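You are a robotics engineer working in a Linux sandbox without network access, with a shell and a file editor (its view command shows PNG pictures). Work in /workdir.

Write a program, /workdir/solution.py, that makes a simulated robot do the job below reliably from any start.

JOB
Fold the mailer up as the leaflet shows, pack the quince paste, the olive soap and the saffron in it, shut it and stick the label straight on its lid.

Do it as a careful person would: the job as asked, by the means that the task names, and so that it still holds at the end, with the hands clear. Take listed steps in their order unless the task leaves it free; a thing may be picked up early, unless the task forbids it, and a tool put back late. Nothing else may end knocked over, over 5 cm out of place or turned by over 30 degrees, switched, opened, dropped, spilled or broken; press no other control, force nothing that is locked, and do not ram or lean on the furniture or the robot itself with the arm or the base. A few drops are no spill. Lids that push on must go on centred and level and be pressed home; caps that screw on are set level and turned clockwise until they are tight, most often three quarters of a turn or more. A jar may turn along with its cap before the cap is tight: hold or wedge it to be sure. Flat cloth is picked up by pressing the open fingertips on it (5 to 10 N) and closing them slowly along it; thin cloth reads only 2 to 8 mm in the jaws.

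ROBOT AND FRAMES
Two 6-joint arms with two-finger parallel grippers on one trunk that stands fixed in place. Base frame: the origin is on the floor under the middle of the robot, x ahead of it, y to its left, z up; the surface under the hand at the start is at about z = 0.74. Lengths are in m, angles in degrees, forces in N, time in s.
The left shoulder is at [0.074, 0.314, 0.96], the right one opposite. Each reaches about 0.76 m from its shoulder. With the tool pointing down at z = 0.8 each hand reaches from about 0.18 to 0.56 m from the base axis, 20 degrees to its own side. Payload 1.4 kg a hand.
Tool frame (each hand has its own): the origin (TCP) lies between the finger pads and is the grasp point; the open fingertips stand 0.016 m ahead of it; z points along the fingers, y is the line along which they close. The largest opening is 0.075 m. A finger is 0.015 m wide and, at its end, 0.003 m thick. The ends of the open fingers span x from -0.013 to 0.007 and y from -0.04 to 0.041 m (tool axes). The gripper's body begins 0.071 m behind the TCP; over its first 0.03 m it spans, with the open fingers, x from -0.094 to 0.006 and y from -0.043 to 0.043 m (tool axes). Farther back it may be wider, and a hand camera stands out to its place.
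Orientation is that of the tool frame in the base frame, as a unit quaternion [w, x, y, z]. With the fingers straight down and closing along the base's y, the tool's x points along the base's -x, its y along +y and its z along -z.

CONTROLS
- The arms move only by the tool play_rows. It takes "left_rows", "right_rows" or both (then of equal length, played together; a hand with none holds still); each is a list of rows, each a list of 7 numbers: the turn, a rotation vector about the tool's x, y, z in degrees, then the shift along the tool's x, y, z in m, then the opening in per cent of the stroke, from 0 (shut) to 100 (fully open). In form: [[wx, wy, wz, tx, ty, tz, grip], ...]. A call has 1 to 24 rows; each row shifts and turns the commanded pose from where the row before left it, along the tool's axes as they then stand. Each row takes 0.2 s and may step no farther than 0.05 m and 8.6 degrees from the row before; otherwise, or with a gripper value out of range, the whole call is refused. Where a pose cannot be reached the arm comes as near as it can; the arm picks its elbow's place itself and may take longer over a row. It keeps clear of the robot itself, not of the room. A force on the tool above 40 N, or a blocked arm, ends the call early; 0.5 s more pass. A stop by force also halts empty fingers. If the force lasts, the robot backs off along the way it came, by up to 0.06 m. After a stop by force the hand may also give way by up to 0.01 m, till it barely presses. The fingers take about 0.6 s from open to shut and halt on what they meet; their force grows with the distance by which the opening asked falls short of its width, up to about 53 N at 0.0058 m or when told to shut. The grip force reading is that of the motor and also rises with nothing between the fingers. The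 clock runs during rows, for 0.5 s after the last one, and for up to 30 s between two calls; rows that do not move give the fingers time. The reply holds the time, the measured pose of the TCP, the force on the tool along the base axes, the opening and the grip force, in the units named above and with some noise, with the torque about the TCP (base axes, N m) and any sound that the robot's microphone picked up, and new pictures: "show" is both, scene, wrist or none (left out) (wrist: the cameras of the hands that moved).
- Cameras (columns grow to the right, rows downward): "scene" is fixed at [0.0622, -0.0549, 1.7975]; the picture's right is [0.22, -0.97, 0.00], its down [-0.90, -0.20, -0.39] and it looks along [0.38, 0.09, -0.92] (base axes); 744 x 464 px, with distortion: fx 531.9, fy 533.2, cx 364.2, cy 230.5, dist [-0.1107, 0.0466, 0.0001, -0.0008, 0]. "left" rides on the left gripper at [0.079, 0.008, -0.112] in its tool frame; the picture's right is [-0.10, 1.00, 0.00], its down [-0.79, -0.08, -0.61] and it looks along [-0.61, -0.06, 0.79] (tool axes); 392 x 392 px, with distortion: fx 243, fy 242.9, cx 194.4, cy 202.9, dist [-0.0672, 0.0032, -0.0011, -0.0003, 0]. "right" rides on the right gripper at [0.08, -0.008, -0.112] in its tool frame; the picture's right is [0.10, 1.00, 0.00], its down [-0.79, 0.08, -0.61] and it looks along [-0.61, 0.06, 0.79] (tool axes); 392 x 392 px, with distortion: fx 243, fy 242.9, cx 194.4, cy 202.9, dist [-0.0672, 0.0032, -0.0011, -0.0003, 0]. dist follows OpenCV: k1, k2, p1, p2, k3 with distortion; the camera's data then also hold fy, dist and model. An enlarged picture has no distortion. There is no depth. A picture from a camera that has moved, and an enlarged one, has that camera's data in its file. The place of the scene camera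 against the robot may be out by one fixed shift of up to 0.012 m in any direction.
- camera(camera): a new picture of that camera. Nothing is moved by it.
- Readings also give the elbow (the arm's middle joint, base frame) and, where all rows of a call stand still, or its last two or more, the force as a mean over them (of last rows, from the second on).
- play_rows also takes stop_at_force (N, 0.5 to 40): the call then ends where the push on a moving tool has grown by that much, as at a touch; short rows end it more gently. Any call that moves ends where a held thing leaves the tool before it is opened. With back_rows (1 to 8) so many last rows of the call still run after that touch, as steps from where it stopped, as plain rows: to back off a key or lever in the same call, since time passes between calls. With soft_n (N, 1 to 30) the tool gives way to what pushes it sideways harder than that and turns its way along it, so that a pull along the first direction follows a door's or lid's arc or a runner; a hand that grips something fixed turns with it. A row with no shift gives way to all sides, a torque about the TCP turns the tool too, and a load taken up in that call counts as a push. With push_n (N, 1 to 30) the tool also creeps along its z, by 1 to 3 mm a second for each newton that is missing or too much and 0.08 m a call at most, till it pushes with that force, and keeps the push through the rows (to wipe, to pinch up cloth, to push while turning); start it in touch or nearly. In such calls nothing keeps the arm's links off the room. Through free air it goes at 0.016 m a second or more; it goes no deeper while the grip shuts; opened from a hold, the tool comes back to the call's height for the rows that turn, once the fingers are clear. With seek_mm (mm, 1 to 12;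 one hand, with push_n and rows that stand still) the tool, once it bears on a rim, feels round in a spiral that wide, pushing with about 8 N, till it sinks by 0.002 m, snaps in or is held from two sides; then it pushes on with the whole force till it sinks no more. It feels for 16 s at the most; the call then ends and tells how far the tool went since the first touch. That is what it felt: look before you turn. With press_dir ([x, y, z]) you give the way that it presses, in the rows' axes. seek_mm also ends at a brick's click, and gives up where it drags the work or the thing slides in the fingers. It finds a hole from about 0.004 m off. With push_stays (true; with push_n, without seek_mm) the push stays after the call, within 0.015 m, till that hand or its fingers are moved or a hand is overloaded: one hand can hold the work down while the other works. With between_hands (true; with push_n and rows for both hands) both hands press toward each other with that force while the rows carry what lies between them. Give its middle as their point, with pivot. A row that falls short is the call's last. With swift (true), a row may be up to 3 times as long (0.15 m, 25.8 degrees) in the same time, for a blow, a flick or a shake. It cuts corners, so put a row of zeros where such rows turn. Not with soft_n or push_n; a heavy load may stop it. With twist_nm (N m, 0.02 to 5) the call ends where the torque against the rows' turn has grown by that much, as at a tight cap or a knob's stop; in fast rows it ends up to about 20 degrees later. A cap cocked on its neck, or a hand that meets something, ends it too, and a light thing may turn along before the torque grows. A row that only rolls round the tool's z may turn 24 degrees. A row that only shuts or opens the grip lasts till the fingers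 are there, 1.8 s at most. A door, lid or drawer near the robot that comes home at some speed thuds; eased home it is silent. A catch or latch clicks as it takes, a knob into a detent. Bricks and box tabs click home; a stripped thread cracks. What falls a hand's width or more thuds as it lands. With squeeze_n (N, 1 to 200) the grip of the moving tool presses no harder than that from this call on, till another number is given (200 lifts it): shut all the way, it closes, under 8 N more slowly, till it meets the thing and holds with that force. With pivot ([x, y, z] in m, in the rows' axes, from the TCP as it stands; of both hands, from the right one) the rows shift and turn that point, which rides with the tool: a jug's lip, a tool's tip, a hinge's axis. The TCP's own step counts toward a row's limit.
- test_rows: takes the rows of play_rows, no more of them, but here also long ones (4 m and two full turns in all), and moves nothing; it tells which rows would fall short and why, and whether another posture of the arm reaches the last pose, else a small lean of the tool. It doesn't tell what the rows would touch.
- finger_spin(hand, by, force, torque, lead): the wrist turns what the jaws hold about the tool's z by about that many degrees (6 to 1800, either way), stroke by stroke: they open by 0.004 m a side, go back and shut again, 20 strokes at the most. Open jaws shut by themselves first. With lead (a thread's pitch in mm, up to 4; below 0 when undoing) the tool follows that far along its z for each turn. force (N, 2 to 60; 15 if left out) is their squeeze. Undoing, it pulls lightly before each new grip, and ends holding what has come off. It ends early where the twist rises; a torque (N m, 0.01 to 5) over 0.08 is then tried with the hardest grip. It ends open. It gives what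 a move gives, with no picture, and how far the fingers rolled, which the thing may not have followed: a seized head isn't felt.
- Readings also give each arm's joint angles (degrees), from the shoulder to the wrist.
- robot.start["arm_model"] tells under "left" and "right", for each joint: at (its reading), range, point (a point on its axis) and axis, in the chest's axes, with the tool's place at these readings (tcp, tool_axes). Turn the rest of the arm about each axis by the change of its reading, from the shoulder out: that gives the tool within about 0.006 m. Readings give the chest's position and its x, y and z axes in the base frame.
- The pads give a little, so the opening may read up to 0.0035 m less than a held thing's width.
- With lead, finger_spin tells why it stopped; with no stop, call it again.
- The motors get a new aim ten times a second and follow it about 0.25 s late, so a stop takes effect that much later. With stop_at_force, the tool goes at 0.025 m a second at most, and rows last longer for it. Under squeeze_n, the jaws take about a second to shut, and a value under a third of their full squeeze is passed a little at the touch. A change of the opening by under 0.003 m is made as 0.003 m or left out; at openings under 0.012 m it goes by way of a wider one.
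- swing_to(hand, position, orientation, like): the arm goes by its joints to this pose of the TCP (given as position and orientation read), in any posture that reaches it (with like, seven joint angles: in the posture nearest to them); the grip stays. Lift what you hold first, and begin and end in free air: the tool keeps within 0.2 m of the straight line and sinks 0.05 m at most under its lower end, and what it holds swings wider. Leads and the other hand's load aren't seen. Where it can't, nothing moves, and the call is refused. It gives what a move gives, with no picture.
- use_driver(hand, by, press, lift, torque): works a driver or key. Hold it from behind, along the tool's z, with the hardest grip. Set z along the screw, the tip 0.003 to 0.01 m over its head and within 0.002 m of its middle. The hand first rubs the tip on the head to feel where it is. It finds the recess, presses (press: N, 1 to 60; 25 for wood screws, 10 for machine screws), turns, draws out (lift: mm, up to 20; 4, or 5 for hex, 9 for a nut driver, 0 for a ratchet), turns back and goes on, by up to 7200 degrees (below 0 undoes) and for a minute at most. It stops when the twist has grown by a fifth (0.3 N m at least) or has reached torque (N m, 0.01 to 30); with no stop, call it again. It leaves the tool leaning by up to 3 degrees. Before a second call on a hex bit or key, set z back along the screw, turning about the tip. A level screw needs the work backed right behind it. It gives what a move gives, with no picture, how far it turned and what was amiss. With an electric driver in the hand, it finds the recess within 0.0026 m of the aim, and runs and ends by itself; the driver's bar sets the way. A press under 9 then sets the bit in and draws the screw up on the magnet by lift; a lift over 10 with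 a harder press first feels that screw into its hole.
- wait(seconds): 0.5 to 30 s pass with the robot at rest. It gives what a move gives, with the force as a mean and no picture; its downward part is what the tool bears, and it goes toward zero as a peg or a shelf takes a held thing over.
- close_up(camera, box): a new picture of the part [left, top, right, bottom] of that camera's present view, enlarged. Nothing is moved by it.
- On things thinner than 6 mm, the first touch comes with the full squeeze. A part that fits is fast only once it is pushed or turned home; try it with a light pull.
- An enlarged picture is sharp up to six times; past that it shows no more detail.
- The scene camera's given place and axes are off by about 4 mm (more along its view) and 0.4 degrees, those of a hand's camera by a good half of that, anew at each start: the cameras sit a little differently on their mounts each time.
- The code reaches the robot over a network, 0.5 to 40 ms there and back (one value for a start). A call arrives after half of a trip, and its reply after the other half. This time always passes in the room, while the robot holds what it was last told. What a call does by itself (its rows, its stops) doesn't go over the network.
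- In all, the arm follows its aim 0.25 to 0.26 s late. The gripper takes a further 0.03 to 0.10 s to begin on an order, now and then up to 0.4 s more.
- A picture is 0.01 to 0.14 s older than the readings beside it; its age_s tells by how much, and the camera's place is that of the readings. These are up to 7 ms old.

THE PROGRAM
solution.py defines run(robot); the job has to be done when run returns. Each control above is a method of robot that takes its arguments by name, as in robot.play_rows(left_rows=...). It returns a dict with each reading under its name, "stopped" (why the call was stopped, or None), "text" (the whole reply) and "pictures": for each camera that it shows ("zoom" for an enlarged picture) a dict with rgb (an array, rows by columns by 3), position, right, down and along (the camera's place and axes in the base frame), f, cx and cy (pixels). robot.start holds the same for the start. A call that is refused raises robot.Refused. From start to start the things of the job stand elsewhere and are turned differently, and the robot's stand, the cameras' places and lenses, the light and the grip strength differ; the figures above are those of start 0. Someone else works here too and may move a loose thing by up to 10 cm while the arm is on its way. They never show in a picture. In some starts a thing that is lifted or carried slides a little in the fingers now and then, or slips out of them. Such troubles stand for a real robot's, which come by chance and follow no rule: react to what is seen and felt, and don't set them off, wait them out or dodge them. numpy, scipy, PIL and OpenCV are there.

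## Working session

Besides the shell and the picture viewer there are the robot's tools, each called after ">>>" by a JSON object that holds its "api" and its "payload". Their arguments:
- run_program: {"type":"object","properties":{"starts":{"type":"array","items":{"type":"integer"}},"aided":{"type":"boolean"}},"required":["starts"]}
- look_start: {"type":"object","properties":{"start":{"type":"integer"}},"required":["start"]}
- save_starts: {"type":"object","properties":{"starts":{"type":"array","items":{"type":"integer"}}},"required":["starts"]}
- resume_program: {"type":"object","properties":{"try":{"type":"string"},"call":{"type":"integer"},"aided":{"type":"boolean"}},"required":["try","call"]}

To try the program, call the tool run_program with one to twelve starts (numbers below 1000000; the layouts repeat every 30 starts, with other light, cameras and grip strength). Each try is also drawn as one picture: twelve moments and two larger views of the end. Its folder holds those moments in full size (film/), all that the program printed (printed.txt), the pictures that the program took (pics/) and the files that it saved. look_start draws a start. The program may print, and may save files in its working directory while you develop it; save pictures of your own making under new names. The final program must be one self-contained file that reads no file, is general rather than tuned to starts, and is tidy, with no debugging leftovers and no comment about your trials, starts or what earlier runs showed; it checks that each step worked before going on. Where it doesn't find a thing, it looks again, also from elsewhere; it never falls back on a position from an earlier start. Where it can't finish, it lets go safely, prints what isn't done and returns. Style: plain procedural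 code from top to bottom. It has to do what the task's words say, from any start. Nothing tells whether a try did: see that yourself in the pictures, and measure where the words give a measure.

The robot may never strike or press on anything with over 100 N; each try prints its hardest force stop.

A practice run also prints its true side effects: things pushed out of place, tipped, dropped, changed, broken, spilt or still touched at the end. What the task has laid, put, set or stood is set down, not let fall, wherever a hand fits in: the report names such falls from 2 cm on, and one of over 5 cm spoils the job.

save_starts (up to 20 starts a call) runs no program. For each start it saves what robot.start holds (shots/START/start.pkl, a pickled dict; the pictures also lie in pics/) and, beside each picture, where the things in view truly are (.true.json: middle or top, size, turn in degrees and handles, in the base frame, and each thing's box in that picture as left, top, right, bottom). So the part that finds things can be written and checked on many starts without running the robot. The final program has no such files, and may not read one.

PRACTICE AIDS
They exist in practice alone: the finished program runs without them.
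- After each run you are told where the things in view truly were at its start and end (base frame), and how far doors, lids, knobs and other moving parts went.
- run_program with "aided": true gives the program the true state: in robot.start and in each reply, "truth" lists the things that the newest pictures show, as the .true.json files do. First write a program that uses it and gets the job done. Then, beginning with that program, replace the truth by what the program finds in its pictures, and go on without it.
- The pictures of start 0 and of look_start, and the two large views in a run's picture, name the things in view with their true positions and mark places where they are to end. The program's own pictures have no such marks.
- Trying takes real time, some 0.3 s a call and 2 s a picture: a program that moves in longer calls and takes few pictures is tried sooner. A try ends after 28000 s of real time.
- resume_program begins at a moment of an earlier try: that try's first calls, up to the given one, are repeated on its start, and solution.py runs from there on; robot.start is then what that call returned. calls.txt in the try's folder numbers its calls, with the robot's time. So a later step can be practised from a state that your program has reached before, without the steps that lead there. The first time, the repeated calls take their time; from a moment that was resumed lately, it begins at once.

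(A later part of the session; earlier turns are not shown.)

```bash
cd /workdir; cat src/1_geometry.py src/2_motion.py
```

```text
"""Folds a card mailer, packs three cartons into it, shuts it and sticks a label on its lid.

Poses are 4x4 matrices in the base frame. A hand's pose is that of its fingers' ends, with the tool's axes.
The mailer's frame lies in the middle of its floor: X to its right, Y towards its lid, Z up.
"""
import itertools
import re

import cv2
import numpy as np
from scipy.optimize import least_squares
from scipy.spatial.transform import Rotation

TABLE = 0.74
CARD = 0.003
STROKE = 0.075
HANDS = ("left", "right")
OTHER = {"left": "right", "right": "left"}
SIGN = {"left": -1, "right": 1}
X, Y, UP = np.eye(3)
S = {}


class Trouble(Exception):
    """A step did not go as it should."""


class Slip(Trouble):
    """What a hand carried has left it."""


def require(condition, complaint):
    if not condition:
        raise Trouble(complaint)


# ---------------------------------------------------------------- geometry

def unit(v):
    return np.asarray(v, float) / (np.linalg.norm(v) + 1e-12)


def rot(axis, degrees):
    return cv2.Rodrigues(unit(axis) * np.radians(degrees))[0]


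def rotvec(R):
    return np.degrees(Rotation.from_matrix(R).as_rotvec())


def cos_sin(degrees):
    return np.cos(np.radians(degrees)), np.sin(np.radians(degrees))


def frame(R, p):
    T = np.eye(4)
    T[:3, :3], T[:3, 3] = R, p
    return T


def shift(p):
    return frame(np.eye(3), p)


def hinge(point, axis, degrees):
    R = rot(axis, degrees)
    return frame(R, point - R @ point)


def apply(T, points):
    return np.asarray(points, float) @ T[:3, :3].T + T[:3, 3]


def level(x, y, yaw, z=TABLE + CARD / 2):
    return frame(rot(UP, yaw), [x, y, z])


def yaw_of(T):
    return np.degrees(np.arctan2(T[1, 0], T[0, 0]))


def apart(a, b):
    """Distance and angle between two poses."""
    return np.linalg.norm(b[:3, 3] - a[:3, 3]), np.linalg.norm(rotvec(a[:3, :3].T @ b[:3, :3]))


def between(a, b, n):
    turn = rotvec(a[:3, :3].T @ b[:3, :3])
    return [frame(a[:3, :3] @ rot(turn, t * np.linalg.norm(turn)), a[:3, 3] + t * (b[:3, 3] - a[:3, 3]))
            for t in np.arange(1, n + 1) / n]


def raised(T, height):
    return shift(height * UP) @ T


def backed(T, distance):
    return T @ shift([0, 0, -distance])


def tool_axes(pointing, camera):
    """Tool axes with the fingers along `pointing` and the camera's side towards `camera`."""
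    z = unit(pointing)
    x = unit(camera - z * (z @ camera))
    return np.column_stack([x, np.cross(z, x), z])


def corners(size):
    """Corners of a block that stands on the origin."""
    return np.array(list(itertools.product((-0.5, 0.5), (-0.5, 0.5), (0, 1)))) * size


def distance_to(T, size, points):
    """How near the points come to a block that stands at T."""
    local = apply(np.linalg.inv(T), points) - size[2] / 2 * UP
    return np.linalg.norm(np.maximum(np.abs(local) - np.divide(size, 2), 0), axis=-1).min()


def rim(T, size):
    """Points round the foot of a block that stands at T."""
    return apply(T, border(corners(size)[[0, 4, 6, 2], :2], 0.01)[0])


# ---------------------------------------------------------------- the things

SIZES = {"olive soap": (0.06, 0.04, 0.018), "quince paste": (0.075, 0.048, 0.018), "saffron": (0.052, 0.036, 0.017),
         "label": (0.056, 0.084, 0.0002), "feeder": (0.12, 0.118, 0.076)}
CARTONS = ("olive soap", "quince paste", "saffron")


def mailer_panels():
    """For each panel its parent, a point on its crease, the crease's axis and its outline in the flat blank."""
    def mirrored(half):
        return half + [(-x, y) for x, y in half[::-1]]
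    panels = {
        "base": (None, None, None, mirrored([(.0932, -.054), (.0932, .054)])),
        "front": ("base", -.054 * Y, -X,
                  mirrored([(.004, -.1085), (.009, -.1122), (.0107, -.1183), (.09, -.1183), (.09, -.054)])),
        "back": ("base", .054 * Y, X, mirrored([(.09, .054), (.09, .119)])),
        "lid": ("back", .119 * Y, X, mirrored([(.0824, .119), (.0824, .2237)])),
        "tuck": ("lid", .2237 * Y, X,
                 mirrored([(.0772, .2237), (.0772, .2605), (.074, .2716), (.0658, .2795), (.0547, .2826)]))}
    ear = [(.09, .0575), (.135, .0575), (.139, .0614), (.139, .1013), (.1144, .1155), (.09, .117)]
    wing = [(.0824, .1215), (.0946, .1234), (.107, .13), (.119, .141), (.129, .153), (.1377, .1657), (.1377, .1973),
            (.0824, .2167)]
    outer = [(.0932, -.054), (.0985, -.0555), (.158, -.0555), (.158, .0555), (.0985, .0555), (.0932, .054)]
    top = [(.158, -.0515), (.1652, -.0512), (.1652, .0512), (.158, .0515)]
    inner = [(.1652, -.0512), (.227, -.048), (.227, .048), (.1652, .0512)]
    for side, s in SIGN.items():
        for name, parent, x, outline in (
                ("front ear", "front", .0897, [(x, -y) for x, y in ear[::-1]]), ("back ear", "back", .0897, ear),
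                ("wing", "lid", .082, wing), ("outer", "base", .0932, outer), ("top", f"{side} outer", .1582, top),
                ("inner", f"{side} top", .1652, inner)):
            panels[f"{side} {name}"] = (parent, s * x * X, -s * Y, [(s * x, y) for x, y in outline[::s]])
    return panels


PANELS = mailer_panels()


def panel_frames(angles):
    """Where the flat blank's frame lies for each panel, in the mailer's frame, with the creases at these angles."""
    frames = {"base": np.eye(4)}
    for name, (parent, point, axis, _) in PANELS.items():
        if parent:
            frames[name] = frames[parent] @ hinge(point, axis, angles.get(name, 0.0))
    return frames


def border(outline, step):
    """Points along an outline, with their outward normals."""
    outline = np.c_[outline, np.zeros(len(outline))]
    points, normals = [], []
    for a, b in zip(outline, np.roll(outline, -1, 0)):
        n = max(1, round(np.linalg.norm(b - a) / step))
        points += [a + t * (b - a) for t in (np.arange(n) + 0.5) / n]
        normals += [np.cross(unit(b - a), UP)] * n
    return np.array(points), np.array(normals)


def within(name, point):
    return cv2.pointPolygonTest(np.float32(PANELS[name][3]), (float(point[0]), float(point[1])), False) >= 0


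def cut_edge():
    """Points on the upper side of the flat blank's cut edge, with their outward normals."""
    points, normals = map(np.vstack, zip(*(border(panel[3], 0.005) for panel in PANELS.values())))
    free = [not any(within(name, p + d * n) for name in PANELS for d in (0.001, 0.005)) for p, n in zip(points, normals)]
    return points[free] + CARD / 2 * UP, normals[free]


OUTLINE, OUTWARD = cut_edge()


def blank_mask(yaw, half, cell):
    """The flat blank on a square grid whose columns run along x and rows along y."""
    n = round(half / cell)
    mask = np.zeros((2 * n + 1, 2 * n + 1), np.uint8)
    for panel in PANELS.values():
        outline = np.array(panel[3]) @ rot(UP, yaw)[:2, :2].T / cell + n
        cv2.fillPoly(mask, [np.int32(np.round(outline * 16))], 1, shift=4)
    return mask


# ---------------------------------------------------------------- the arms

JOINTS = [0, 1, 3, 4, 5, 6]
TIP = shift([0, 0, 0.016])
SINK = -0.0015 * UP
STIFFNESS = np.radians([80.0, 80.0, 80.0, 10.0, 10.0, 10.0])  # of the servos, N m a degree
FLEX = np.array([0.05, 0.05, 0.06, 0.45, 0.9, 0.5])  # give behind the encoders, degrees a N m
LAG = np.array([0.25, 1.0, 0.55, 0.6, 0.5, 0.45])  # degrees that friction holds a joint back
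SAG = np.array([0.0, 0.14, 0.08, 0.0, 0.0, 0.0])
MASSES = np.array([0, 1.3, 1.0, 0.4, 0.4, 0.7])
MOST_GIVE = 0.08
MOST_TRIM = 3.0
NO_FORCE = np.zeros(3)


def read_pose(hand):
    w, x, y, z = S["reply"][hand + "_orientation"]
    return frame(Rotation.from_quat([x, y, z, w]).as_matrix(), S["reply"][hand + "_position"])


def read_joints(hand):
    return np.array(S["reply"][hand + "_joint angles"])[JOINTS]


def opening(hand):
    return S["reply"][hand + "_opening"]


def begin(robot):
    """Sets up what is known of the arms. `errors` holds joint zeros, base shift and the camera's mount."""
    S.clear()
    S.update(robot=robot, reply=robot.start, M=np.eye(4), angles={}, things={}, card={}, held=None, load=None,
             clicks=0, latched=[])
    S["scene"] = {**robot.start["pictures"]["scene"], "correction": np.eye(4)}
    chest = np.array(robot.start["chest position"])
    for hand in HANDS:
        model = robot.start["arm_model"][hand]
        S[hand] = dict(
            zero=np.array(model["at"])[JOINTS], range=np.array(model["range"])[JOINTS].T,
            points=np.array(model["point"])[JOINTS] + chest, axes=np.array([unit(model["axis"][j]) for j in JOINTS]),
            tool=frame(Rotation.from_matrix(np.array(model["tool_axes"]).T).as_matrix(), model["tcp"] + chest),
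            errors=np.zeros(15), contact=np.zeros(3), way=np.zeros(6), gap=STROKE, sightings=[])
        start_afresh(hand)


def start_afresh(hand):
    """Takes the measured pose for the commanded one."""
    S[hand].update(command=read_pose(hand), sent=read_joints(hand), push=NO_FORCE)
    S[hand]["aim"] = joints(hand)


def call(name, **arguments):
    try:
        reply = getattr(S["robot"], name)(**arguments)
    except S["robot"].Refused as refusal:
        raise Trouble(f"{name} was refused: {refusal}")
    if "left_position" in reply:
        S["reply"] = reply
        S["clicks"] += any("heard" in line and "click" in line for line in reply["text"].splitlines())
    return reply


def chain(hand, q):
    """The TCP's pose, the joints' points and the joints' axes at the joint angles q."""
    arm, T, points, axes = S[hand], np.eye(4), [], []
    for point, axis, turn in zip(arm["points"], arm["axes"], q - arm["zero"]):
        points.append(apply(T, point))
        axes.append(T[:3, :3] @ axis)
        T = T @ hinge(point, axis, turn)
    return T @ arm["tool"], np.array(points), np.array(axes)


def torques(hand, q, push, weight=0.0):
    """Joint torques from what the fingers push against and from the arm's weight."""
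    T, points, axes = chain(hand, q)
    centres = np.array([points[0], points[1:3].mean(0), points[2:4].mean(0), *points[3:5], apply(T, [-0.03, 0, -0.1])])
    moments = np.cumsum((MASSES[:, None] * centres)[::-1], 0)[::-1] - np.cumsum(MASSES[::-1])[::-1, None] * points
    levers = apply(T @ TIP, S[hand]["contact"]) - points
    return (axes * (np.cross(moments, -9.8 * weight * UP) - np.cross(levers, push))).sum(1)


def joints(hand):
    """The joints' true angles."""
    q = read_joints(hand)
    return q + S[hand]["errors"][:6] + FLEX * torques(hand, q, S[hand]["push"], 1.0)


def tip_at(hand, q):
    return shift(S[hand]["errors"][6:9] + SINK) @ chain(hand, q)[0] @ TIP


def pose(hand):
    return tip_at(hand, joints(hand))


def aimed(hand):
    return tip_at(hand, S[hand]["aim"])


def limits(hand):
    """The joints' usable range, short of their stops and of a stretched elbow."""
    low, high = S[hand]["range"] + S[hand]["errors"][:6]
    return low + [2, 2, 20, 2, 2, 2], high - 2


def solve_joints(hand, T, q):
    """Joint angles near q for the pose T and by how much they miss it; at a joint's limit the attitude gives way."""
    low, high = limits(hand)
    goal = shift(-S[hand]["errors"][6:9] - SINK) @ T
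    for _ in range(50):
        now, points, axes = chain(hand, q)
        now = now @ TIP
        error = np.r_[goal[:3, 3] - now[:3, 3], np.radians(rotvec(goal[:3, :3] @ now[:3, :3].T))]
        J = np.vstack([np.cross(axes, now[:3, 3] - points).T, axes.T])
        step = np.linalg.lstsq(np.vstack([J, 0.01 * np.eye(6)]), np.r_[error, np.zeros(6)], rcond=None)[0]
        stuck = ((q <= low) & (step < 0)) | ((q >= high) & (step > 0))
        if stuck.any():
            weights = np.repeat([1, 0.02], 3)
            J = np.vstack([weights[:, None] * J * ~stuck, 0.002 * np.eye(6)])
            step = np.linalg.lstsq(J, np.r_[weights * error, np.zeros(6)], rcond=None)[0]
        if np.abs(step).max() < 1e-4:
            break
        q = np.clip(q + np.degrees(step) * min(1, 0.4 / np.abs(step).max()), low, high)
    return q, np.linalg.norm(error[:3]) / 0.003 + np.degrees(np.linalg.norm(error[3:])) / 10


def best_joints(hand, T):
    """As solve_joints, in whichever posture reaches T; a miss under 1 is near enough."""
    tried = []
    for roll in (0, -80, 80):
        tried.append(solve_joints(hand, T, np.array([30.0 * SIGN[hand], 40, 85, 30, 90, roll])))
        if tried[-1][1] < 0.1:
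            break
    return min(tried, key=lambda result: result[1])


def track(hand, way, step, turn):
    """Rows of (joints, force, gap) along straight lines through a pose, or a list of poses.

    A pose may come in a tuple with the force to push with there (in the mailer's frame) and the jaws' gap.
    """
    q, T, force, gap, rows = S[hand]["aim"], aimed(hand), S[hand]["push"], S[hand]["gap"], []
    for stop in way if isinstance(way, list) else [way]:
        goal, push, *wanted = stop if isinstance(stop, tuple) else (stop, NO_FORCE)
        push, wanted = S["M"][:3, :3] @ push, wanted[0] if wanted else gap
        distance, angle = apart(T, goal)
        n = int(np.ceil(max(distance / step, angle / turn, np.linalg.norm(push - force) / 7, 1e-6)))
        for t, P in zip(np.arange(1, n + 1) / n, between(T, goal, n)):
            q, miss = solve_joints(hand, P, q)
            require(miss < 1, f"the {hand} hand can't reach")
            f = force + t * (push - force)
            give = apart(chain(hand, q - torques(hand, q, f) / STIFFNESS)[0], chain(hand, q)[0])[0]
            rows.append((q, f * min(1, MOST_GIVE / (give + 1e-9)), gap + t * (wanted - gap)))
        T, force, gap = goal, push, wanted
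    return rows


def by_joints(hand, way):
    """Rows of (joints, force, gap) that turn all joints evenly from pose to pose."""
    start, rows = S[hand]["aim"], []
    for T in way if isinstance(way, list) else [way]:
        goal, miss = best_joints(hand, T)
        require(miss < 1, f"the {hand} hand can't reach")
        poses = [tip_at(hand, q) for q in np.linspace(start, goal, 9)]
        n = 8 * np.max([np.divide(apart(a, b), (0.04, 7.5)) for a, b in zip(poses, poses[1:])])
        n = int(max(n, np.abs(goal - start).max() / 8)) + 1
        rows += [(q, NO_FORCE, S[hand]["gap"]) for q in np.linspace(start, goal, n + 1)[1:]]
        start = goal
    return rows


def next_row(hand, q, force, gap):
    """The row that brings the soft arm to q while it pushes with that force."""
    arm = S[hand]
    sent = q - arm["errors"][:6] - FLEX * torques(hand, q, force, 1.0) - torques(hand, q, force) / STIFFNESS
    arm["way"] = np.clip(arm["way"] + (sent - arm["sent"]) / 0.15, -1, 1)
    target = np.clip(sent - SAG + LAG * arm["way"], arm["range"][0] + 0.5, arm["range"][1] - 0.5)
    move = np.linalg.inv(arm["command"]) @ chain(hand, target)[0]
    turn, offset = rotvec(move[:3, :3]), move[:3, 3]
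    turn, offset = unit(turn) * min(np.linalg.norm(turn), 8.5), unit(offset) * min(np.linalg.norm(offset), 0.049)
    arm.update(command=arm["command"] @ frame(rot(turn, np.linalg.norm(turn)), offset), aim=q, push=force, sent=sent,
               gap=gap)
    return [float(v) for v in (*turn, *offset, np.clip(100 * gap / STROKE, 0, 100))]


def missing_force(hand):
    """The further push that would bring the fingers to where they are aimed."""
    levers = np.array([torques(hand, S[hand]["aim"], direction) for direction in np.eye(3)])
    return np.linalg.solve(levers * np.radians(1 / STIFFNESS) @ levers.T, (aimed(hand) - pose(hand))[:3, 3])


def drive(paths, hold=0, feel=None, **options):
    """Plays the hands' rows together, and the last of them `hold` more times.

    The forces are eased where the robot would take them for a block or for a move against its own body.
    The hand named by `feel` goes a few rows at a time and trims its force so as to stay on its way.
    """
    total, done, ease = max(map(len, paths.values())) + hold, 0, 1.0
    trim = dict.fromkeys(paths, NO_FORCE)
    while done < total:
        span, before = range(done, min(done + (3 if feel else 24), total)), {hand: dict(S[hand]) for hand in paths}
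        rows = {hand + "_rows": [next_row(hand, q, ease * (force + trim[hand]), gap)
                                 for q, force, gap in (path[min(k, len(path) - 1)] for k in span)]
                for hand, path in paths.items()}
        verdict = call("test_rows", **rows)["text"]
        if "fall short" in verdict:
            for hand in paths:
                S[hand].update(before[hand])
            ease -= 0.15
            require(ease > 0.3, verdict)
            continue
        reply = call("play_rows", **rows, **options)
        stopped, done = reply["stopped"] or "", span.stop
        on_course = all(apart(pose(hand), aimed(hand))[0] < 0.02 for hand in paths)
        if "held thing" in stopped and S["load"] not in paths or "blocked" in stopped and on_course and ease > 0.6:
            done = span.start + int(re.search(r"row (\d+)", stopped).group(1)) - 1
            total, ease = total + 2, ease - 0.15 * ("blocked" in stopped)
            for hand in HANDS:
                S[hand]["command"] = read_pose(hand)
                if hand not in paths and S[hand]["push"].any():
                    drive({hand: [(S[hand]["aim"], S[hand]["push"], S[hand]["gap"])]}, hold=2)
        elif stopped or "out of reach" in reply["text"]:
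            for hand in HANDS if stopped else paths:
                start_afresh(hand)
            raise (Slip if "held thing" in stopped else Trouble)(stopped or "a move fell short")
        elif feel:
            wanted = trim[feel] + 0.7 * missing_force(feel)
            trim[feel] = unit(wanted) * min(np.linalg.norm(wanted), MOST_TRIM)


def allowed(hand, way, gap):
    """Whether the robot finds that the hand can go through these poses without meeting its body."""
    qs = [q - S[hand]["errors"][:6] for q, _, _ in by_joints(hand, way)]
    poses = [S[hand]["command"], *(chain(hand, q)[0] for q in qs[::-(len(qs) // 24 + 1)][::-1])]
    moves = [np.linalg.inv(a) @ b for a, b in zip(poses, poses[1:])]
    rows = [[float(v) for v in (*rotvec(move[:3, :3]), *move[:3, 3], 100 * gap / STROKE)] for move in moves]
    return "fall short" not in call("test_rows", **{hand + "_rows": rows})["text"]


def go(hand, way, other=None, gap=None, step=0.008, turn=5.0, **options):
    """Moves a hand, and the other one along with it if it has a way too, in straight lines."""
    if gap is not None:
        S[hand]["gap"] = gap
    ways = {hand: way, OTHER[hand]: other}
    drive({h: track(h, w, step, turn) for h, w in ways.items() if w is not None}, **options)


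def fly(hand, way, other=None, gap=None, **options):
    """As go, but through free air and by the joints; a gap is for both hands."""
    ways = {h: w for h, w in ((hand, way), (OTHER[hand], other)) if w is not None}
    for h in ways if gap is not None else ():
        S[h]["gap"] = gap
    drive({h: by_joints(h, w) for h, w in ways.items()}, **options)


def pause(seconds):
    call("wait", seconds=seconds)


def at(point, pointing, camera):
    """A hand's pose given in the mailer's frame."""
    return S["M"] @ frame(tool_axes(pointing, np.asarray(camera, float)), point)


def shifted(T, offset):
    return shift(S["M"][:3, :3] @ offset) @ T


def finger(T, x=0.0, y=0.0):
    """The hand's pose that puts the point (x, y) of the fingers' ends at T."""
    return T @ shift([-x, -y, 0])


def resting(T):
    """The hand's pose that puts the lowest corner of the shut fingers at T."""
    return finger(T, 0.006 if T[2, 0] < 0 else -0.008, -0.003 * np.sign(T[2, 1]))


def turned(T, point, axis, degrees):
    """T turned about a line given in the mailer's frame."""
    return hinge(apply(S["M"], point), S["M"][:3, :3] @ axis, degrees) @ T


def fingertip(hand):
    """Where the hand touches, in the mailer's frame."""
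    return apply(np.linalg.inv(S["M"]) @ pose(hand), S[hand]["contact"])


def shoulder(hand):
    return S[hand]["points"][0] * [1, 1, 0]


def nearer_hand(T):
    return "left" if T[1, 3] > 0.05 else "right"


def parked(hand):
    s = SIGN[hand]
    return frame(tool_axes([0.1, -0.15 * s, -1], np.array([-1, s, 0])), [0.22, -0.48 * s, 0.97])


def park():
    fly("left", parked("left"), parked("right"), gap=STROKE, hold=1)


def standby(hand):
    """A pose beside the mailer from which the hand's camera sees it."""
    s = SIGN[hand]
    return frame(tool_axes([0.2 - 0.1 * s, 1.05 * s, -1], -X), S["M"][:3, 3] + [0.015 * s - 0.085, -0.235 * s, 0.17])


def stand_by():
    fly("left", standby("left"), standby("right"), gap=0.0, hold=1)
```

```bash
cd /workdir; cat src/3_vision.py src/4_fit.py
```

```text
# ---------------------------------------------------------------- pictures

def project(pic, points):
    d = np.asarray(points, float) - pic["position"]
    z = np.maximum(d @ pic["along"], 1e-3)
    x, y = d @ pic["right"] / z, d @ pic["down"] / z
    if "dist" in pic:
        k1, k2, p1, p2, k3 = pic["dist"]
        r2 = np.minimum(x * x + y * y, 2.5)
        k = 1 + r2 * (k1 + r2 * (k2 + r2 * k3))
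        x, y = x * k + 2 * p1 * x * y + p2 * (r2 + 2 * x * x), y * k + p1 * (r2 + 2 * y * y) + 2 * p2 * x * y
    return np.stack([pic["cx"] + pic["f"] * x, pic["cy"] + pic.get("fy", pic["f"]) * y], -1)


def small_move(x):
    return frame(Rotation.from_rotvec(x[:3]).as_matrix(), x[3:6])


def camera_frame(pic):
    axes = np.column_stack([pic["right"], pic["down"], pic["along"]])
    return frame(Rotation.from_matrix(axes).as_matrix(), pic["position"])


def placed(pic, C):
    return {**pic, "right": C[:3, 0], "down": C[:3, 1], "along": C[:3, 2], "position": C[:3, 3]}


def snapshot(camera, box=None):
    """A new picture with its log colours, its camera put where the calibration says it stands."""
    if box is None:
        pause(1)
        pic = call("camera", camera=camera)["pictures"][camera]
    else:
        pic = call("close_up", camera=camera, box=[float(v) for v in box])["pictures"]["zoom"]
    pic = {**pic, "log": np.log(cv2.GaussianBlur(np.float32(pic["rgb"]), (0, 0), 0.7) + 4), "camera": camera}
    if camera == "scene":
        return placed(pic, S["scene"]["correction"] @ camera_frame(pic))
    pic.update(read=read_joints(camera), mount=np.linalg.inv(read_pose(camera) @ TIP) @ camera_frame(pic))
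    return placed(pic, pose(camera) @ pic["mount"] @ small_move(S[camera]["errors"][9:]))


def scene_of(points, margin=0.02):
    """An enlarged scene picture that holds these points."""
    whole = placed(S["scene"], S["scene"]["correction"] @ camera_frame(S["scene"]))
    px = project(whole, points)
    size = np.array(whole["rgb"].shape[1::-1], float)
    half = size / 2 * np.clip(((np.ptp(px, axis=0) + 2 * margin * whole["f"]) / size).max(), 1 / 6, 1)
    middle = np.clip((px.min(0) + px.max(0)) / 2, half, size - half)
    return snapshot("scene", np.r_[middle - half, middle + half])


def sample(image, px):
    px = np.asarray(px, np.float32)
    rows = px.reshape(-1, px.shape[-2], 2)
    values = cv2.remap(image, rows[..., 0], rows[..., 1], cv2.INTER_LINEAR, borderValue=(np.nan,) * 3)
    return values.reshape(px.shape[:-1] + image.shape[2:])


def from_above(pic, centre, half, z, cell):
    """Log colours of the plane z on a square grid whose columns run along x and rows along y, and that grid."""
    ticks = np.arange(-half, half + cell / 2, cell)
    x, y = np.meshgrid(centre[0] + ticks, centre[1] + ticks)
    grid = np.stack([x, y, np.full_like(x, z)], -1)
    ahead = (grid - pic["position"]) @ pic["along"] > 0.02
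    return np.where(ahead[..., None], sample(pic["log"], project(pic, grid)), np.nan), grid


def warmth(log):
    """Near zero on the robot and on paper, more on the card, most on the wood."""
    return log[..., 0] - log[..., 2]


def viewing(hand, target, lean=(0.1, 0.0), roll=0, distance=0.39):
    """A pose from which the hand's camera sees the target; lean is along and across the arm's line."""
    out = np.r_[target[:2], 0] - shoulder(hand)
    along = lean[0] + max(0.0, 2.6 * (np.linalg.norm(out) - 0.42))
    R = tool_axes(along * unit(out) + lean[1] * SIGN[hand] * np.cross(UP, unit(out)) - UP,
                  rot(UP, SIGN[hand] * roll) @ -out)
    return frame(R, target - R @ (np.array([0.08, 0, -0.128]) + distance * np.array([-0.4, 0, 0.92])))


# ---------------------------------------------------------------- the flat blank, and calibrating on it

FINGERTIPS = np.array([(0.006, 0.0393, -0.0003), (0.006, -0.0393, -0.0003)])
ARM_PRIOR = np.r_[[3.0] * 6, [0.015] * 3, [0.004] * 3, 0.0015, 0.0015, 0.0025]
VIEWS = [((0.1, 0.0), 0), ((0.35, 0.4), 60), ((0.45, 0.0), -70), ((0.1, 0.5), 15), ((0.5, -0.1), 75), ((0.3, 0.3), -40)]


def match_blank(pic, centre, reach, yaws, cell=0.004):
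    """The flat blank's likeliest pose within reach of centre (or None), and the card's warmth."""
    log, grid = from_above(pic, centre, 0.32 + reach, TABLE + CARD, cell)
    warm = warmth(log)
    lit = np.nan_to_num(log[..., 0]) > np.percentile(pic["log"][..., 0], 75) - 1.0
    counts, edges = np.histogram(warm[lit], np.arange(-0.5, 2.5, 0.02))
    counts = cv2.GaussianBlur(np.float32(counts)[None], (0, 0), 2)[0]
    peaks = [edges[i] + 0.01 for i in range(len(counts))
             if counts[i] == counts[max(i - 5, 0):i + 6].max() > 0.04 * counts.max()]
    best, found = 0.0, (None, None)
    for card in peaks:
        like = np.where(lit, np.exp(-((warm - card) / 0.13) ** 2), 0)
        wood = np.where(lit, np.clip((warm - card - 0.12) / 0.12, 0, 1), 0)
        for yaw in yaws if wood.sum() > 0.1 * lit.sum() else ():
            inside = blank_mask(yaw, 0.32, cell)
            ring = cv2.dilate(inside, np.ones((13, 13), np.uint8)) - inside
            score = cv2.matchTemplate(np.float32(like - wood), np.float32(inside) - ring, cv2.TM_CCORR)
            _, peak, _, (col, row) = cv2.minMaxLoc(score / (inside.sum() + ring.sum()))
            if peak > best:
                best, found = peak, (level(*grid[row + len(ring) // 2, col + len(ring) // 2, :2], yaw), card)
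    return found


def outline_edges(pic, M, card, span):
    """Where the blank's cut edge shows within span pixels of its place: points, pixel normals and pixels."""
    px = project(pic, apply(M, OUTLINE))
    along = project(pic, apply(M, OUTLINE + 0.001 * np.cross(UP, OUTWARD))) - px
    normal = along[:, ::-1] * [-1, 1] / (np.linalg.norm(along, axis=1)[:, None] + 1e-9)
    steps = np.arange(-span - 2, span + 2.01, 0.5)
    log = sample(pic["log"], px[:, None] + steps[None, :, None] * normal[:, None])
    warm, lit = warmth(log), log[..., 0] > np.percentile(pic["log"][..., 0], 75) - 1.0
    like = np.exp(-((warm - card) / 0.16) ** 2) * lit
    score = np.nan_to_num(np.clip(like[:, :-6] - like[:, 6:], 0, 1) * (warm[:, 6:] > warm[:, :-6]) * lit[:, 6:])
    weight = score ** 4 * (np.abs(np.arange(score.shape[1]) - score.argmax(1)[:, None]) < 5)
    offset = weight @ steps[3:-3] / (weight.sum(1) + 1e-9)
    seen = (score.max(1) > 0.4) & ((apply(M, OUTLINE) - pic["position"]) @ pic["along"] > 0.05)
    return OUTLINE[seen], normal[seen], (px + offset[:, None] * normal)[seen]


def misfit(pic, M, edges):
    points, normal, px = edges
    return ((project(pic, apply(M, points)) - px) * normal).sum(1)


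def fit_blank(pic, M, card, spans, tilt):
    """The blank's pose refined on its outline, or None; the camera's attitude may be out by `tilt` radians."""
    x, prior = np.zeros(6), np.array([tilt, tilt, 0.2, 0.05, 0.05, 0.2 * tilt])
    for span in spans:
        edges = outline_edges(pic, M @ small_move(x), card, span)
        if len(edges[0]) < 40:
            return None
        x = least_squares(lambda x: np.r_[misfit(pic, M @ small_move(x), edges), x / prior], x,
                          loss="cauchy", f_scale=max(span / 6, 0.6), x_scale=prior).x
    M = M @ small_move(x)
    shown = sample(pic["log"], project(pic, apply(M, OUTLINE)))[:, 0] > np.percentile(pic["log"][..., 0], 75) - 0.8
    return M if (np.abs(misfit(pic, M, edges)) < 1.2).sum() > 0.6 * max(shown.sum(), 80) else None


def spot_blank(tilt):
    """The flat blank's pose as the scene camera shows it; an arm that may hide it is moved."""
    table = np.array([(x, y, TABLE) for x in (0.15, 0.78) for y in (-0.3, 0.45)])
    for height in (0.0, 0.1, -0.1):
        if height:
            fly("left", *(raised(parked(hand), height) for hand in HANDS), hold=1)
        M, card = match_blank(scene_of(table, 0), (0.43, 0.08), 0.24, range(0, 360, 6))
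        seen = None if M is None else fit_blank(scene_of(apply(M, OUTLINE)), M, card, (16, 8, 4, 3), tilt)
        if seen is not None:
            S["card"]["scene"] = card
            return seen
    raise Trouble("the flat mailer is not to be seen")


def find_blank():
    """Looks for the flat blank and tells whether it lies where it was thought to."""
    before, seen = S["M"], spot_blank(0.002)
    S["M"] = level(*seen[:2, 3], yaw_of(seen))
    return np.all(np.less(apart(before, S["M"]), (0.002, 0.7)))


def fingertip_pixels(pictures, expected):
    """The open fingers' ends in a hand's pictures, where they alone stay dark; None if they aren't clear."""
    grey = np.float32(np.percentile([pic["rgb"][..., 0] for pic in pictures], 75, axis=0))
    found = []
    for u, v in expected:
        patch = cv2.resize(cv2.getRectSubPix(grey, (41, 41), (float(u), float(v) + 6)), None, fx=4, fy=4)
        dark, light = np.percentile(patch, [5, 70])
        _, parts = cv2.connectedComponents(np.uint8(patch < (dark + light) / 2))
        rows, cols = np.nonzero(parts == np.bincount(parts[-1], minlength=2)[1:].argmax() + 1)
        if light < 1.8 * dark or not len(rows) or rows.min() == 0:
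            return None
        found.append((u + (cols[rows < rows.min() + 12].mean() - 81.5) / 4, v + 6 + (rows.min() - 81.5) / 4))
    return np.array(found)


def calibrate(hand):
    """Fits the arm's errors to its sightings of the blank, and tells how badly each of them agrees."""
    arm, first = S[hand], S[hand]["sightings"][0][0]
    tips = fingertip_pixels([s[0] for s in arm["sightings"]], project(placed(first, first["mount"]), FINGERTIPS))
    flexed = [pic["read"] + FLEX * torques(hand, pic["read"], NO_FORCE, 1.0) for pic, _, _ in arm["sightings"]]

    def residuals(x):
        out = [x / ARM_PRIOR]
        for q, (pic, seen, M) in zip(flexed, arm["sightings"]):
            C = shift(x[6:9]) @ chain(hand, q + x[:6])[0] @ TIP @ pic["mount"] @ small_move(x[9:])
            D = np.linalg.inv(M) @ C @ np.linalg.inv(camera_frame(pic)) @ seen
            out += [D[:3, 3] / 0.001, rotvec(D[:3, :3]) / 0.25]
        if tips is not None:
            out.append(np.ravel(project(placed(first, first["mount"] @ small_move(x[9:])), FINGERTIPS) - tips) / 0.7)
        return np.concatenate(out)
    fit = least_squares(residuals, arm["errors"], x_scale=ARM_PRIOR)
    arm.update(aim=arm["aim"] + fit.x[:6] - arm["errors"][:6], errors=fit.x)
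    return np.abs(fit.fun[15:15 + 6 * len(flexed)]).reshape(-1, 6).max(1)


def sight(hand, views):
    """Calibrates an arm on views of the flat blank; views of a blank that has moved meanwhile are taken again."""
    sightings, kept = S[hand]["sightings"], len(S[hand]["sightings"])
    for _ in range(3):
        for lean, roll in views:
            T = viewing(hand, apply(S["M"], 0.03 * Y), lean, roll)
            if best_joints(hand, T)[1] > 1:
                continue
            fly(hand, T, gap=STROKE)
            pic = snapshot(hand)
            M, card = match_blank(pic, S["M"][:2, 3], 0.06, yaw_of(S["M"]) + np.arange(-9, 10, 3))
            seen = None if M is None else fit_blank(pic, M, card, (24, 16, 10, 6, 3, 3), 0.08)
            if seen is not None:
                S["card"][hand] = card
                sightings.append((pic, seen, S["M"]))
                calibrate(hand)
        fly(hand, parked(hand), hold=1)
        if not find_blank():
            del sightings[kept:]
        elif len(sightings) >= kept + 2:
            break
        else:
            views = VIEWS
    require(len(sightings) >= 2, f"the {hand} camera doesn't show the mailer")
    while (misses := calibrate(hand)).max() > 5 and len(sightings) > 2:
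        sightings.pop(misses.argmax())


def survey():
    """Takes the flat blank for the measure of all things: the scene camera and both arms are set by it."""
    park()
    seen = spot_blank(0.01)
    S["M"] = level(*seen[:2, 3], yaw_of(seen))
    S["scene"]["correction"] = S["M"] @ np.linalg.inv(seen)
    for hand in HANDS:
        sight(hand, VIEWS[:3])


# ---------------------------------------------------------------- the cartons and the label

HEIGHTS = {**dict.fromkeys(CARTONS, TABLE), "label": TABLE + 0.075}
FEEDER = shift([0, 0.041, -0.075])


def ramp(value, low, high):
    return np.clip((np.nan_to_num(value, nan=low) - low) / (high - low), 0, 1)


def likeness(name, log, pic):
    """How much these log colours look like the thing's, from 0 to 1."""
    wood = pic["log"][::4, ::4][warmth(pic["log"][::4, ::4]) > 0.55]
    wood = np.median(wood, axis=0) if len(wood) else np.array([5.0, 4.65, 4.2])
    red, yellow, light = log[..., 0] - log[..., 1], log[..., 1] - log[..., 2], log[..., 0] - wood[0]
    if name == "quince paste":
        return ramp(yellow - wood[1] + wood[2], 0.15, 0.3) * ramp(red, 0.2, 0.3) * ramp(light, -0.9, -0.6)
    if name == "olive soap":
        return ramp(yellow - red, 0.3, 0.45) * ramp(-red, -0.1, 0.0) * ramp(light, -1.8, -1.4)
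    if name == "saffron":
        return ramp(red - yellow, 0.1, 0.3) * ramp(red, 0.5, 0.65) * ramp(light, -1.4, -1.0)
    grey = ramp(-warmth(log), -0.4, -0.25)
    return grey * (ramp(light, -0.1, 0.15) if name == "label" else ramp(-light, 0.1, 0.4))


def filled(shape, px):
    """A mask of the pixels' convex hull."""
    return cv2.fillConvexPoly(np.zeros(shape, np.uint8), cv2.convexHull(np.int32(np.clip(px, -4e3, 4e3) * 16)), 1, shift=4)


def climb(score, x, steps, rounds):
    """Raises score(x) by trying each number up and down by its step, and halves the steps `rounds` times."""
    x, best = np.array(x, float), score(x)
    for scale in 0.5 ** np.arange(rounds):
        for _ in range(8):
            before = best
            for move in np.vstack([np.diag(steps), -np.diag(steps)]) * scale:
                if (value := score(x + move)) > best:
                    x, best = x + move, value
            if best == before:
                break
    return x, best


def stances(name):
    """The thing's length, width and height as it lies flat and, for a carton, as it stands on a side or an end."""
    a, b, c = SIZES[name]
    return [(a, b, c), (a, c, b), (b, c, a)] if name in CARTONS else [(a, b, c)]


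def match_thing(name, pic, centre, reach, cell=0.003):
    """The thing's likeliest pose within reach of centre, or None."""
    log, grid = from_above(pic, centre, reach + 0.12, HEIGHTS[name] + 0.8 * SIZES[name][2], cell)
    like = cv2.morphologyEx(np.float32(likeness(name, log, pic)), cv2.MORPH_CLOSE, np.ones((3, 3)))
    best, found, n = 0.25, None, round(0.12 / cell)
    for yaw in range(0, 360 if name == "label" else 180, 12):
        def mask(thing, T=np.eye(4)):
            return filled((2 * n + 1,) * 2, apply(level(0, 0, yaw) @ T, corners(SIZES[thing]))[:, :2] / cell + n)
        inside = mask(name)
        ring = cv2.dilate(inside, np.ones((11, 11), np.uint8)) - cv2.dilate(inside, np.ones((5, 5), np.uint8))
        score = cv2.matchTemplate(like, np.float32(inside / inside.sum() - 1.5 * ring / ring.sum()), cv2.TM_CCORR)
        if name == "label":
            dark = mask("feeder", FEEDER) * (1 - inside) - 0.3 * ring * (1 - mask("feeder", FEEDER))
            dark = np.float32(dark / np.maximum(dark, 0).sum())
            score *= cv2.matchTemplate(np.float32(likeness("feeder", log, pic)), dark, cv2.TM_CCORR).clip(0)
        _, peak, _, (col, row) = cv2.minMaxLoc(score)
        if peak > best:
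            best, found = peak, level(*grid[row + n, col + n, :2], yaw, HEIGHTS[name])
    return found


def fit_thing(name, pic, T, least=0.75):
    """The thing's pose and stance refined on its colour, or None if less than that share of it shows."""
    width = int(np.ptp(project(pic, apply(T, corners(SIZES[name]))), axis=0).max() / 10) | 1
    like = cv2.morphologyEx(np.float32(likeness(name, pic["log"], pic)), cv2.MORPH_CLOSE, np.ones((width, width)))

    def pixels(x, size):
        return project(pic, apply(T @ level(*x, 0), corners(size)))

    def cover(x, size):
        mask = filled(like.shape, pixels(x, size))
        return (cv2.mean(like, mask)[0] - 0.45) * cv2.countNonZero(mask) * (1 if size == SIZES[name] else 0.92)
    fits = [(*climb(lambda x: cover(x, size), (0, 0, turn), (0.004, 0.004, 5), 5), size) for size in stances(name)
            for turn in ((0,) if size == SIZES[name] else (0, 90))]
    x, _, size = max(fits, key=lambda fit: fit[1])
    px = pixels(x, size)
    whole = np.all((px > -2) & (px < np.add(like.shape[::-1], 2)))
    return (T @ level(*x, 0), size) if whole and cv2.mean(like, filled(like.shape, px))[0] > least else None


def look_with(hand, name, centre, reach):
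    """The thing's pose and stance as the hand's camera shows them, or None; a glimpse of it earns a closer look."""
    seen = None
    for _ in range(2):
        views = [viewing(hand, np.r_[centre, TABLE], roll=roll) for roll in (0, 70)]
        view = next((T for T in views if fits(hand, T, STROKE)), None)
        if view is None:
            break
        fly(hand, view, gap=STROKE)
        pic = snapshot(hand)
        T = match_thing(name, pic, centre, reach)
        seen = None if T is None else fit_thing(name, pic, T)
        if seen or T is None:
            break
        centre, reach = T[:2, 3], 0.06
    fly(hand, parked(hand), hold=1)
    return seen


def find(name):
    """Finds a carton or the label with the scene camera, or else with the hands' cameras."""
    centre, reach = (0.47, 0.08), 0.56
    T = match_thing(name, scene_of(apply(shift([*centre, TABLE]), corners([2 * reach, 2 * reach, 0.08])), 0), centre, reach)
    seen = None if T is None else fit_thing(name, scene_of(apply(T, corners(SIZES[name])), 0.04), T)
    if seen and seen[1] != SIZES[name]:
        seen = look_with(nearer_hand(T), name, T[:2, 3], 0.05) or seen
    stations = [(0.38, 0.44), (0.56, 0.36), (0.3, 0.22), (0.3, -0.1), (0.55, -0.15), (0.4, -0.28)]
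    known = [S["things"][name][0][:2, 3]] if name in S["things"] else []
    for centre in known + stations[::1 if name in CARTONS[:2] else -1]:
        seen = seen or look_with("left" if centre[1] > 0.05 else "right", name, centre, 0.28)
    require(seen, f"the {name} is not to be seen")
    S["things"][name] = seen
    if name == "label":
        S["things"]["feeder"] = seen[0] @ FEEDER, SIZES["feeder"]
    return seen[0]


def find_leaflet():
    """Points on the table where the white leaflet begins, beyond the place of work."""
    pic = scene_of(apply(shift([0.7, 0.15, TABLE]), corners([0.3, 0.7, 0])), 0)
    log, grid = from_above(pic, (0.9, 0.15), 0.32, TABLE, 0.008)
    white = cv2.morphologyEx(np.uint8(likeness("label", log, pic) > 0.3), cv2.MORPH_OPEN, np.ones((2, 2)))
    return grid[(white > 0) & (grid[..., 0] < 0.8) & (grid[..., 1] > -0.05)]


# ---------------------------------------------------------------- seeing how far the mailer is folded

def panel_map():
    """The number of the panel that covers each square millimetre of the flat blank; its origin is in the middle."""
    numbers = np.full((601, 601), 255, np.uint8)
    for k, panel in enumerate(PANELS.values()):
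        cv2.fillPoly(numbers, [np.int32(np.round(np.array(panel[3]) * 1000 + 300))], k)
    return numbers


def panel_under(points):
    return PANEL_MAP[tuple(np.moveaxis(np.clip(np.int32(points[..., 1::-1] * 1000 + 300.5), 0, 600), -1, 0))]


PANEL_MAP = panel_map()
SLABS = [np.array([(x, y, z) for x, y in panel[3] for z in (-CARD / 2, CARD / 2)]) for panel in PANELS.values()]
SLAB_PANEL = np.repeat(np.arange(len(SLABS)), [len(slab) for slab in SLABS])


def edge_samples():
    """Points on the cut edges and the creases with their outward normals and their panels; the cut edges come first."""
    cut = len(OUTLINE)
    points, normals = [OUTLINE * [1, 1, 0]], [OUTWARD]
    for parent, point, axis, outline in PANELS.values():
        edge, outward = border(outline, 0.005)
        if parent and not parent.endswith("top"):
            on_crease = np.linalg.norm(np.cross(edge - point, axis), axis=1) < 0.0006
            points.append(edge[on_crease])
            normals.append(outward[on_crease])
    points, normals = np.vstack(points), np.vstack(normals)
    return points, normals, panel_under(points - 0.002 * normals) % len(PANELS), np.arange(len(points)) < cut


EDGE, EDGE_OUTWARD, EDGE_PANEL, IS_CUT = edge_samples()
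EDGE_ALONG = np.cross(UP, EDGE_OUTWARD)


def on_panels(frames, numbers, points):
    return np.einsum("nij,nj->ni", frames[numbers, :3, :3], points) + frames[numbers, :3, 3]


def frames_at(M, angles):
    return M @ np.array(list(panel_frames(angles).values()))


def mailer_points(angles):
    return on_panels(frames_at(S["M"], angles), SLAB_PANEL, np.vstack(SLABS))


def with_evidence(pic):
    """Adds to a picture where it shows card (1) or table (-1), the way its edges run, and the dark flutes of cut card."""
    log, scale = pic["log"], pic["f"] / np.linalg.norm(S["M"][:3, 3] - pic["position"]) / 1000
    warm, mask = warmth(log) - S["card"][pic["camera"]], silhouette(pic, frames_at(S["M"], S["angles"]))
    wood = (cv2.dilate(mask, np.ones((81, 81))) > mask) & (warm > 0.15) & (warm < 0.65)
    red, green, blue = cv2.split(cv2.GaussianBlur(log, (0, 0), 0.7) - np.median(log[wood | ~wood.any()], axis=0))
    known = 1 - cv2.dilate(cv2.morphologyEx(np.uint8((warm < -0.2) | (warm > 0.65)), cv2.MORPH_OPEN, np.ones((3, 3))), np.ones((7, 7)))
    card = np.tanh(20 * (green - red) + 9 * (blue - green) - 2.2 * np.maximum(green, -0.4) - 1.8) * known
    flutes = cv2.morphologyEx(log[..., 1], cv2.MORPH_BLACKHAT, np.ones((max(int(4 * scale) | 1, 5),) * 2))
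    flutes = cv2.GaussianBlur(np.minimum(flutes, 0.5) * known, (0, 0), 1.2 * scale) - 0.04 * known
    smooth = cv2.GaussianBlur(np.dstack([green, red - blue]), (0, 0), max(scale, 0.6))
    dx, dy = (cv2.Sobel(smooth, cv2.CV_32F, *order) / 8 * max(scale, 0.6) for order in ((1, 0), (0, 1)))
    edges = np.dstack([(dx * dx - dy * dy).sum(2), 2 * (dx * dy).sum(2)]) / ((dx * dx + dy * dy).sum(2)[..., None] + 0.04 ** 2)
    return {**pic, "card": np.float32(card), "marks": np.float32(np.dstack([edges, flutes])), "scale": scale}


def silhouette(pic, frames):
    px = np.int32(np.clip(project(pic, on_panels(frames, SLAB_PANEL, np.vstack(SLABS))), -4e3, 4e3) * 16)
    mask = np.zeros(pic["log"].shape[:2], np.uint8)
    for k in range(len(SLABS)):
        cv2.fillConvexPoly(mask, cv2.convexHull(px[SLAB_PANEL == k]), 1, shift=4)
    return mask


def agreement(pic, frames):
    """How well the picture bears out the mailer's silhouette and its visible edges, in square millimetres."""
    mask, points = silhouette(pic, frames), on_panels(frames, EDGE_PANEL, EDGE)
    local = (np.vstack([points, pic["position"]]) - frames[:, None, :3, 3]) @ frames[:, :3, :3]
    near, eye = local[:, :-1], local[:, -1:]
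    part = np.clip(near[..., 2:] / (near[..., 2:] - eye[..., 2:] + 1e-9), 0, 1)
    shown = ~((panel_under(near + part * (eye - near)) == np.arange(len(SLABS))[:, None]) & (part[..., 0] > 0.006)).any(0)
    rays = (eye[EDGE_PANEL, 0] - EDGE)[shown]
    facing = np.maximum((rays * EDGE_OUTWARD[shown]).sum(1) / np.linalg.norm(rays, axis=1), 0) * IS_CUT[shown]
    px = project(pic, points[shown])
    u, v = (project(pic, on_panels(frames, EDGE_PANEL, EDGE + 0.001 * EDGE_ALONG)[shown]) - px).T / pic["scale"]
    square, skew, flutes = np.nan_to_num(sample(pic["marks"], px)).T
    lined_up = (square * (v * v - u * u) - skew * 2 * u * v) / (np.hypot(u, v) + 1e-6)
    area = cv2.mean(pic["card"], mask)[0] * cv2.countNonZero(mask) / pic["scale"] ** 2
    return area + 20 * lined_up.sum() + 100 * flutes @ facing


def refine(score, x, spread, rounds):
    """Raises score(x) with tries from a cloud that moves to the best of them and takes their shape."""
    random, cloud = np.random.default_rng(0), np.diag(np.square(spread))
    for _ in range(rounds):
        best = np.array(sorted(random.multivariate_normal(x, cloud, 36), key=score)[-8:])
        x, cloud = best.mean(0), 0.75 * cloud + 0.25 * (best - x).T @ (best - x) / len(best)
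    return x


def loose_creases():
    """The creases that have been bent and that no latched side holds fast."""
    fast = [name for side in S["latched"] for name in PANELS
            if name in ("front", "back") or name.startswith(side) and "wing" not in name]
    return [name for name in S["angles"] if name not in fast]


def fit_mailer(pictures, M, doubtful):
    """The mailer's pose and crease angles that agree best with the pictures; the doubtful ones may be far out."""
    names = list(dict.fromkeys([*doubtful, *loose_creases()]))
    usual, sure = np.array([S["angles"][name] for name in names], float), np.arange(len(names)) >= len(doubtful)

    def state(x):
        return M @ level(*x[:2] / 1000, x[2], 0), {**S["angles"], **dict(zip(names, x[3:]))}

    def score(x):
        frames = frames_at(*state(x))
        return sum(agreement(pic, frames) for pic in pictures) - np.where(sure, 8, 2) @ np.abs(x[3:] - usual)
    x = climb(lambda x: score(np.r_[x, usual]), np.zeros(3), (20, 20, 8), 2)[0]
    x = refine(score, np.r_[x, usual], np.r_[5, 5, 2, np.where(sure, 3, 8)], 14)
    for k in range(3, 3 + len(doubtful)):
        x = max([x, *(np.r_[x[:k], angle, x[k + 1:]] for angle in range(-60, 112, 3))], key=score)
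    return state(refine(score, x, np.r_[1.5, 1.5, 0.7, np.where(sure, 2, 4)], 22))


def watching(hand):
    """Whether the hand is free and has the mailer before its camera."""
    x, y, z = apply(np.linalg.inv(pose(hand)), S["M"][:3, 3]) - [0.08, 0, -0.128]
    return hand not in (S["load"], S["held"] and S["held"][0]) and z > 0.15 and -0.9 < x / z < 0 and abs(y / z) < 0.6


def mismatch(pictures, frames):
    """The share of the mailer's silhouette in which the pictures show the table."""
    shown = np.concatenate([pic["card"][silhouette(pic, frames) > 0] for pic in pictures])
    return (shown < -0.6).sum() / np.count_nonzero(shown) if np.count_nonzero(shown) > 3000 else 1.0


def see(creases={}):
    """Fits the mailer to new pictures; the named creases are thought to stand at these angles, but may be anywhere."""
    S["angles"].update(creases)
    for margin in (0.03, 0.06, 0.12):
        if S["held"]:
            follow()
        before, pictures = S["M"], [snapshot(hand) for hand in HANDS if watching(hand)]
        pictures = [with_evidence(pic) for pic in (*pictures, scene_of(mailer_points(S["angles"]), margin))]
        S["M"], S["angles"] = fit_mailer(pictures, before, list(creases))
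        if S["held"]:
            hand, *grips = S["held"]
            S["held"] = hand, *(np.linalg.inv(S["M"]) @ before @ grip for grip in grips)
        if mismatch(pictures, frames_at(S["M"], S["angles"])) < 0.25 and apart(before, S["M"])[0] < 0.03:
            return
    raise Trouble("the mailer doesn't look as it should")
```

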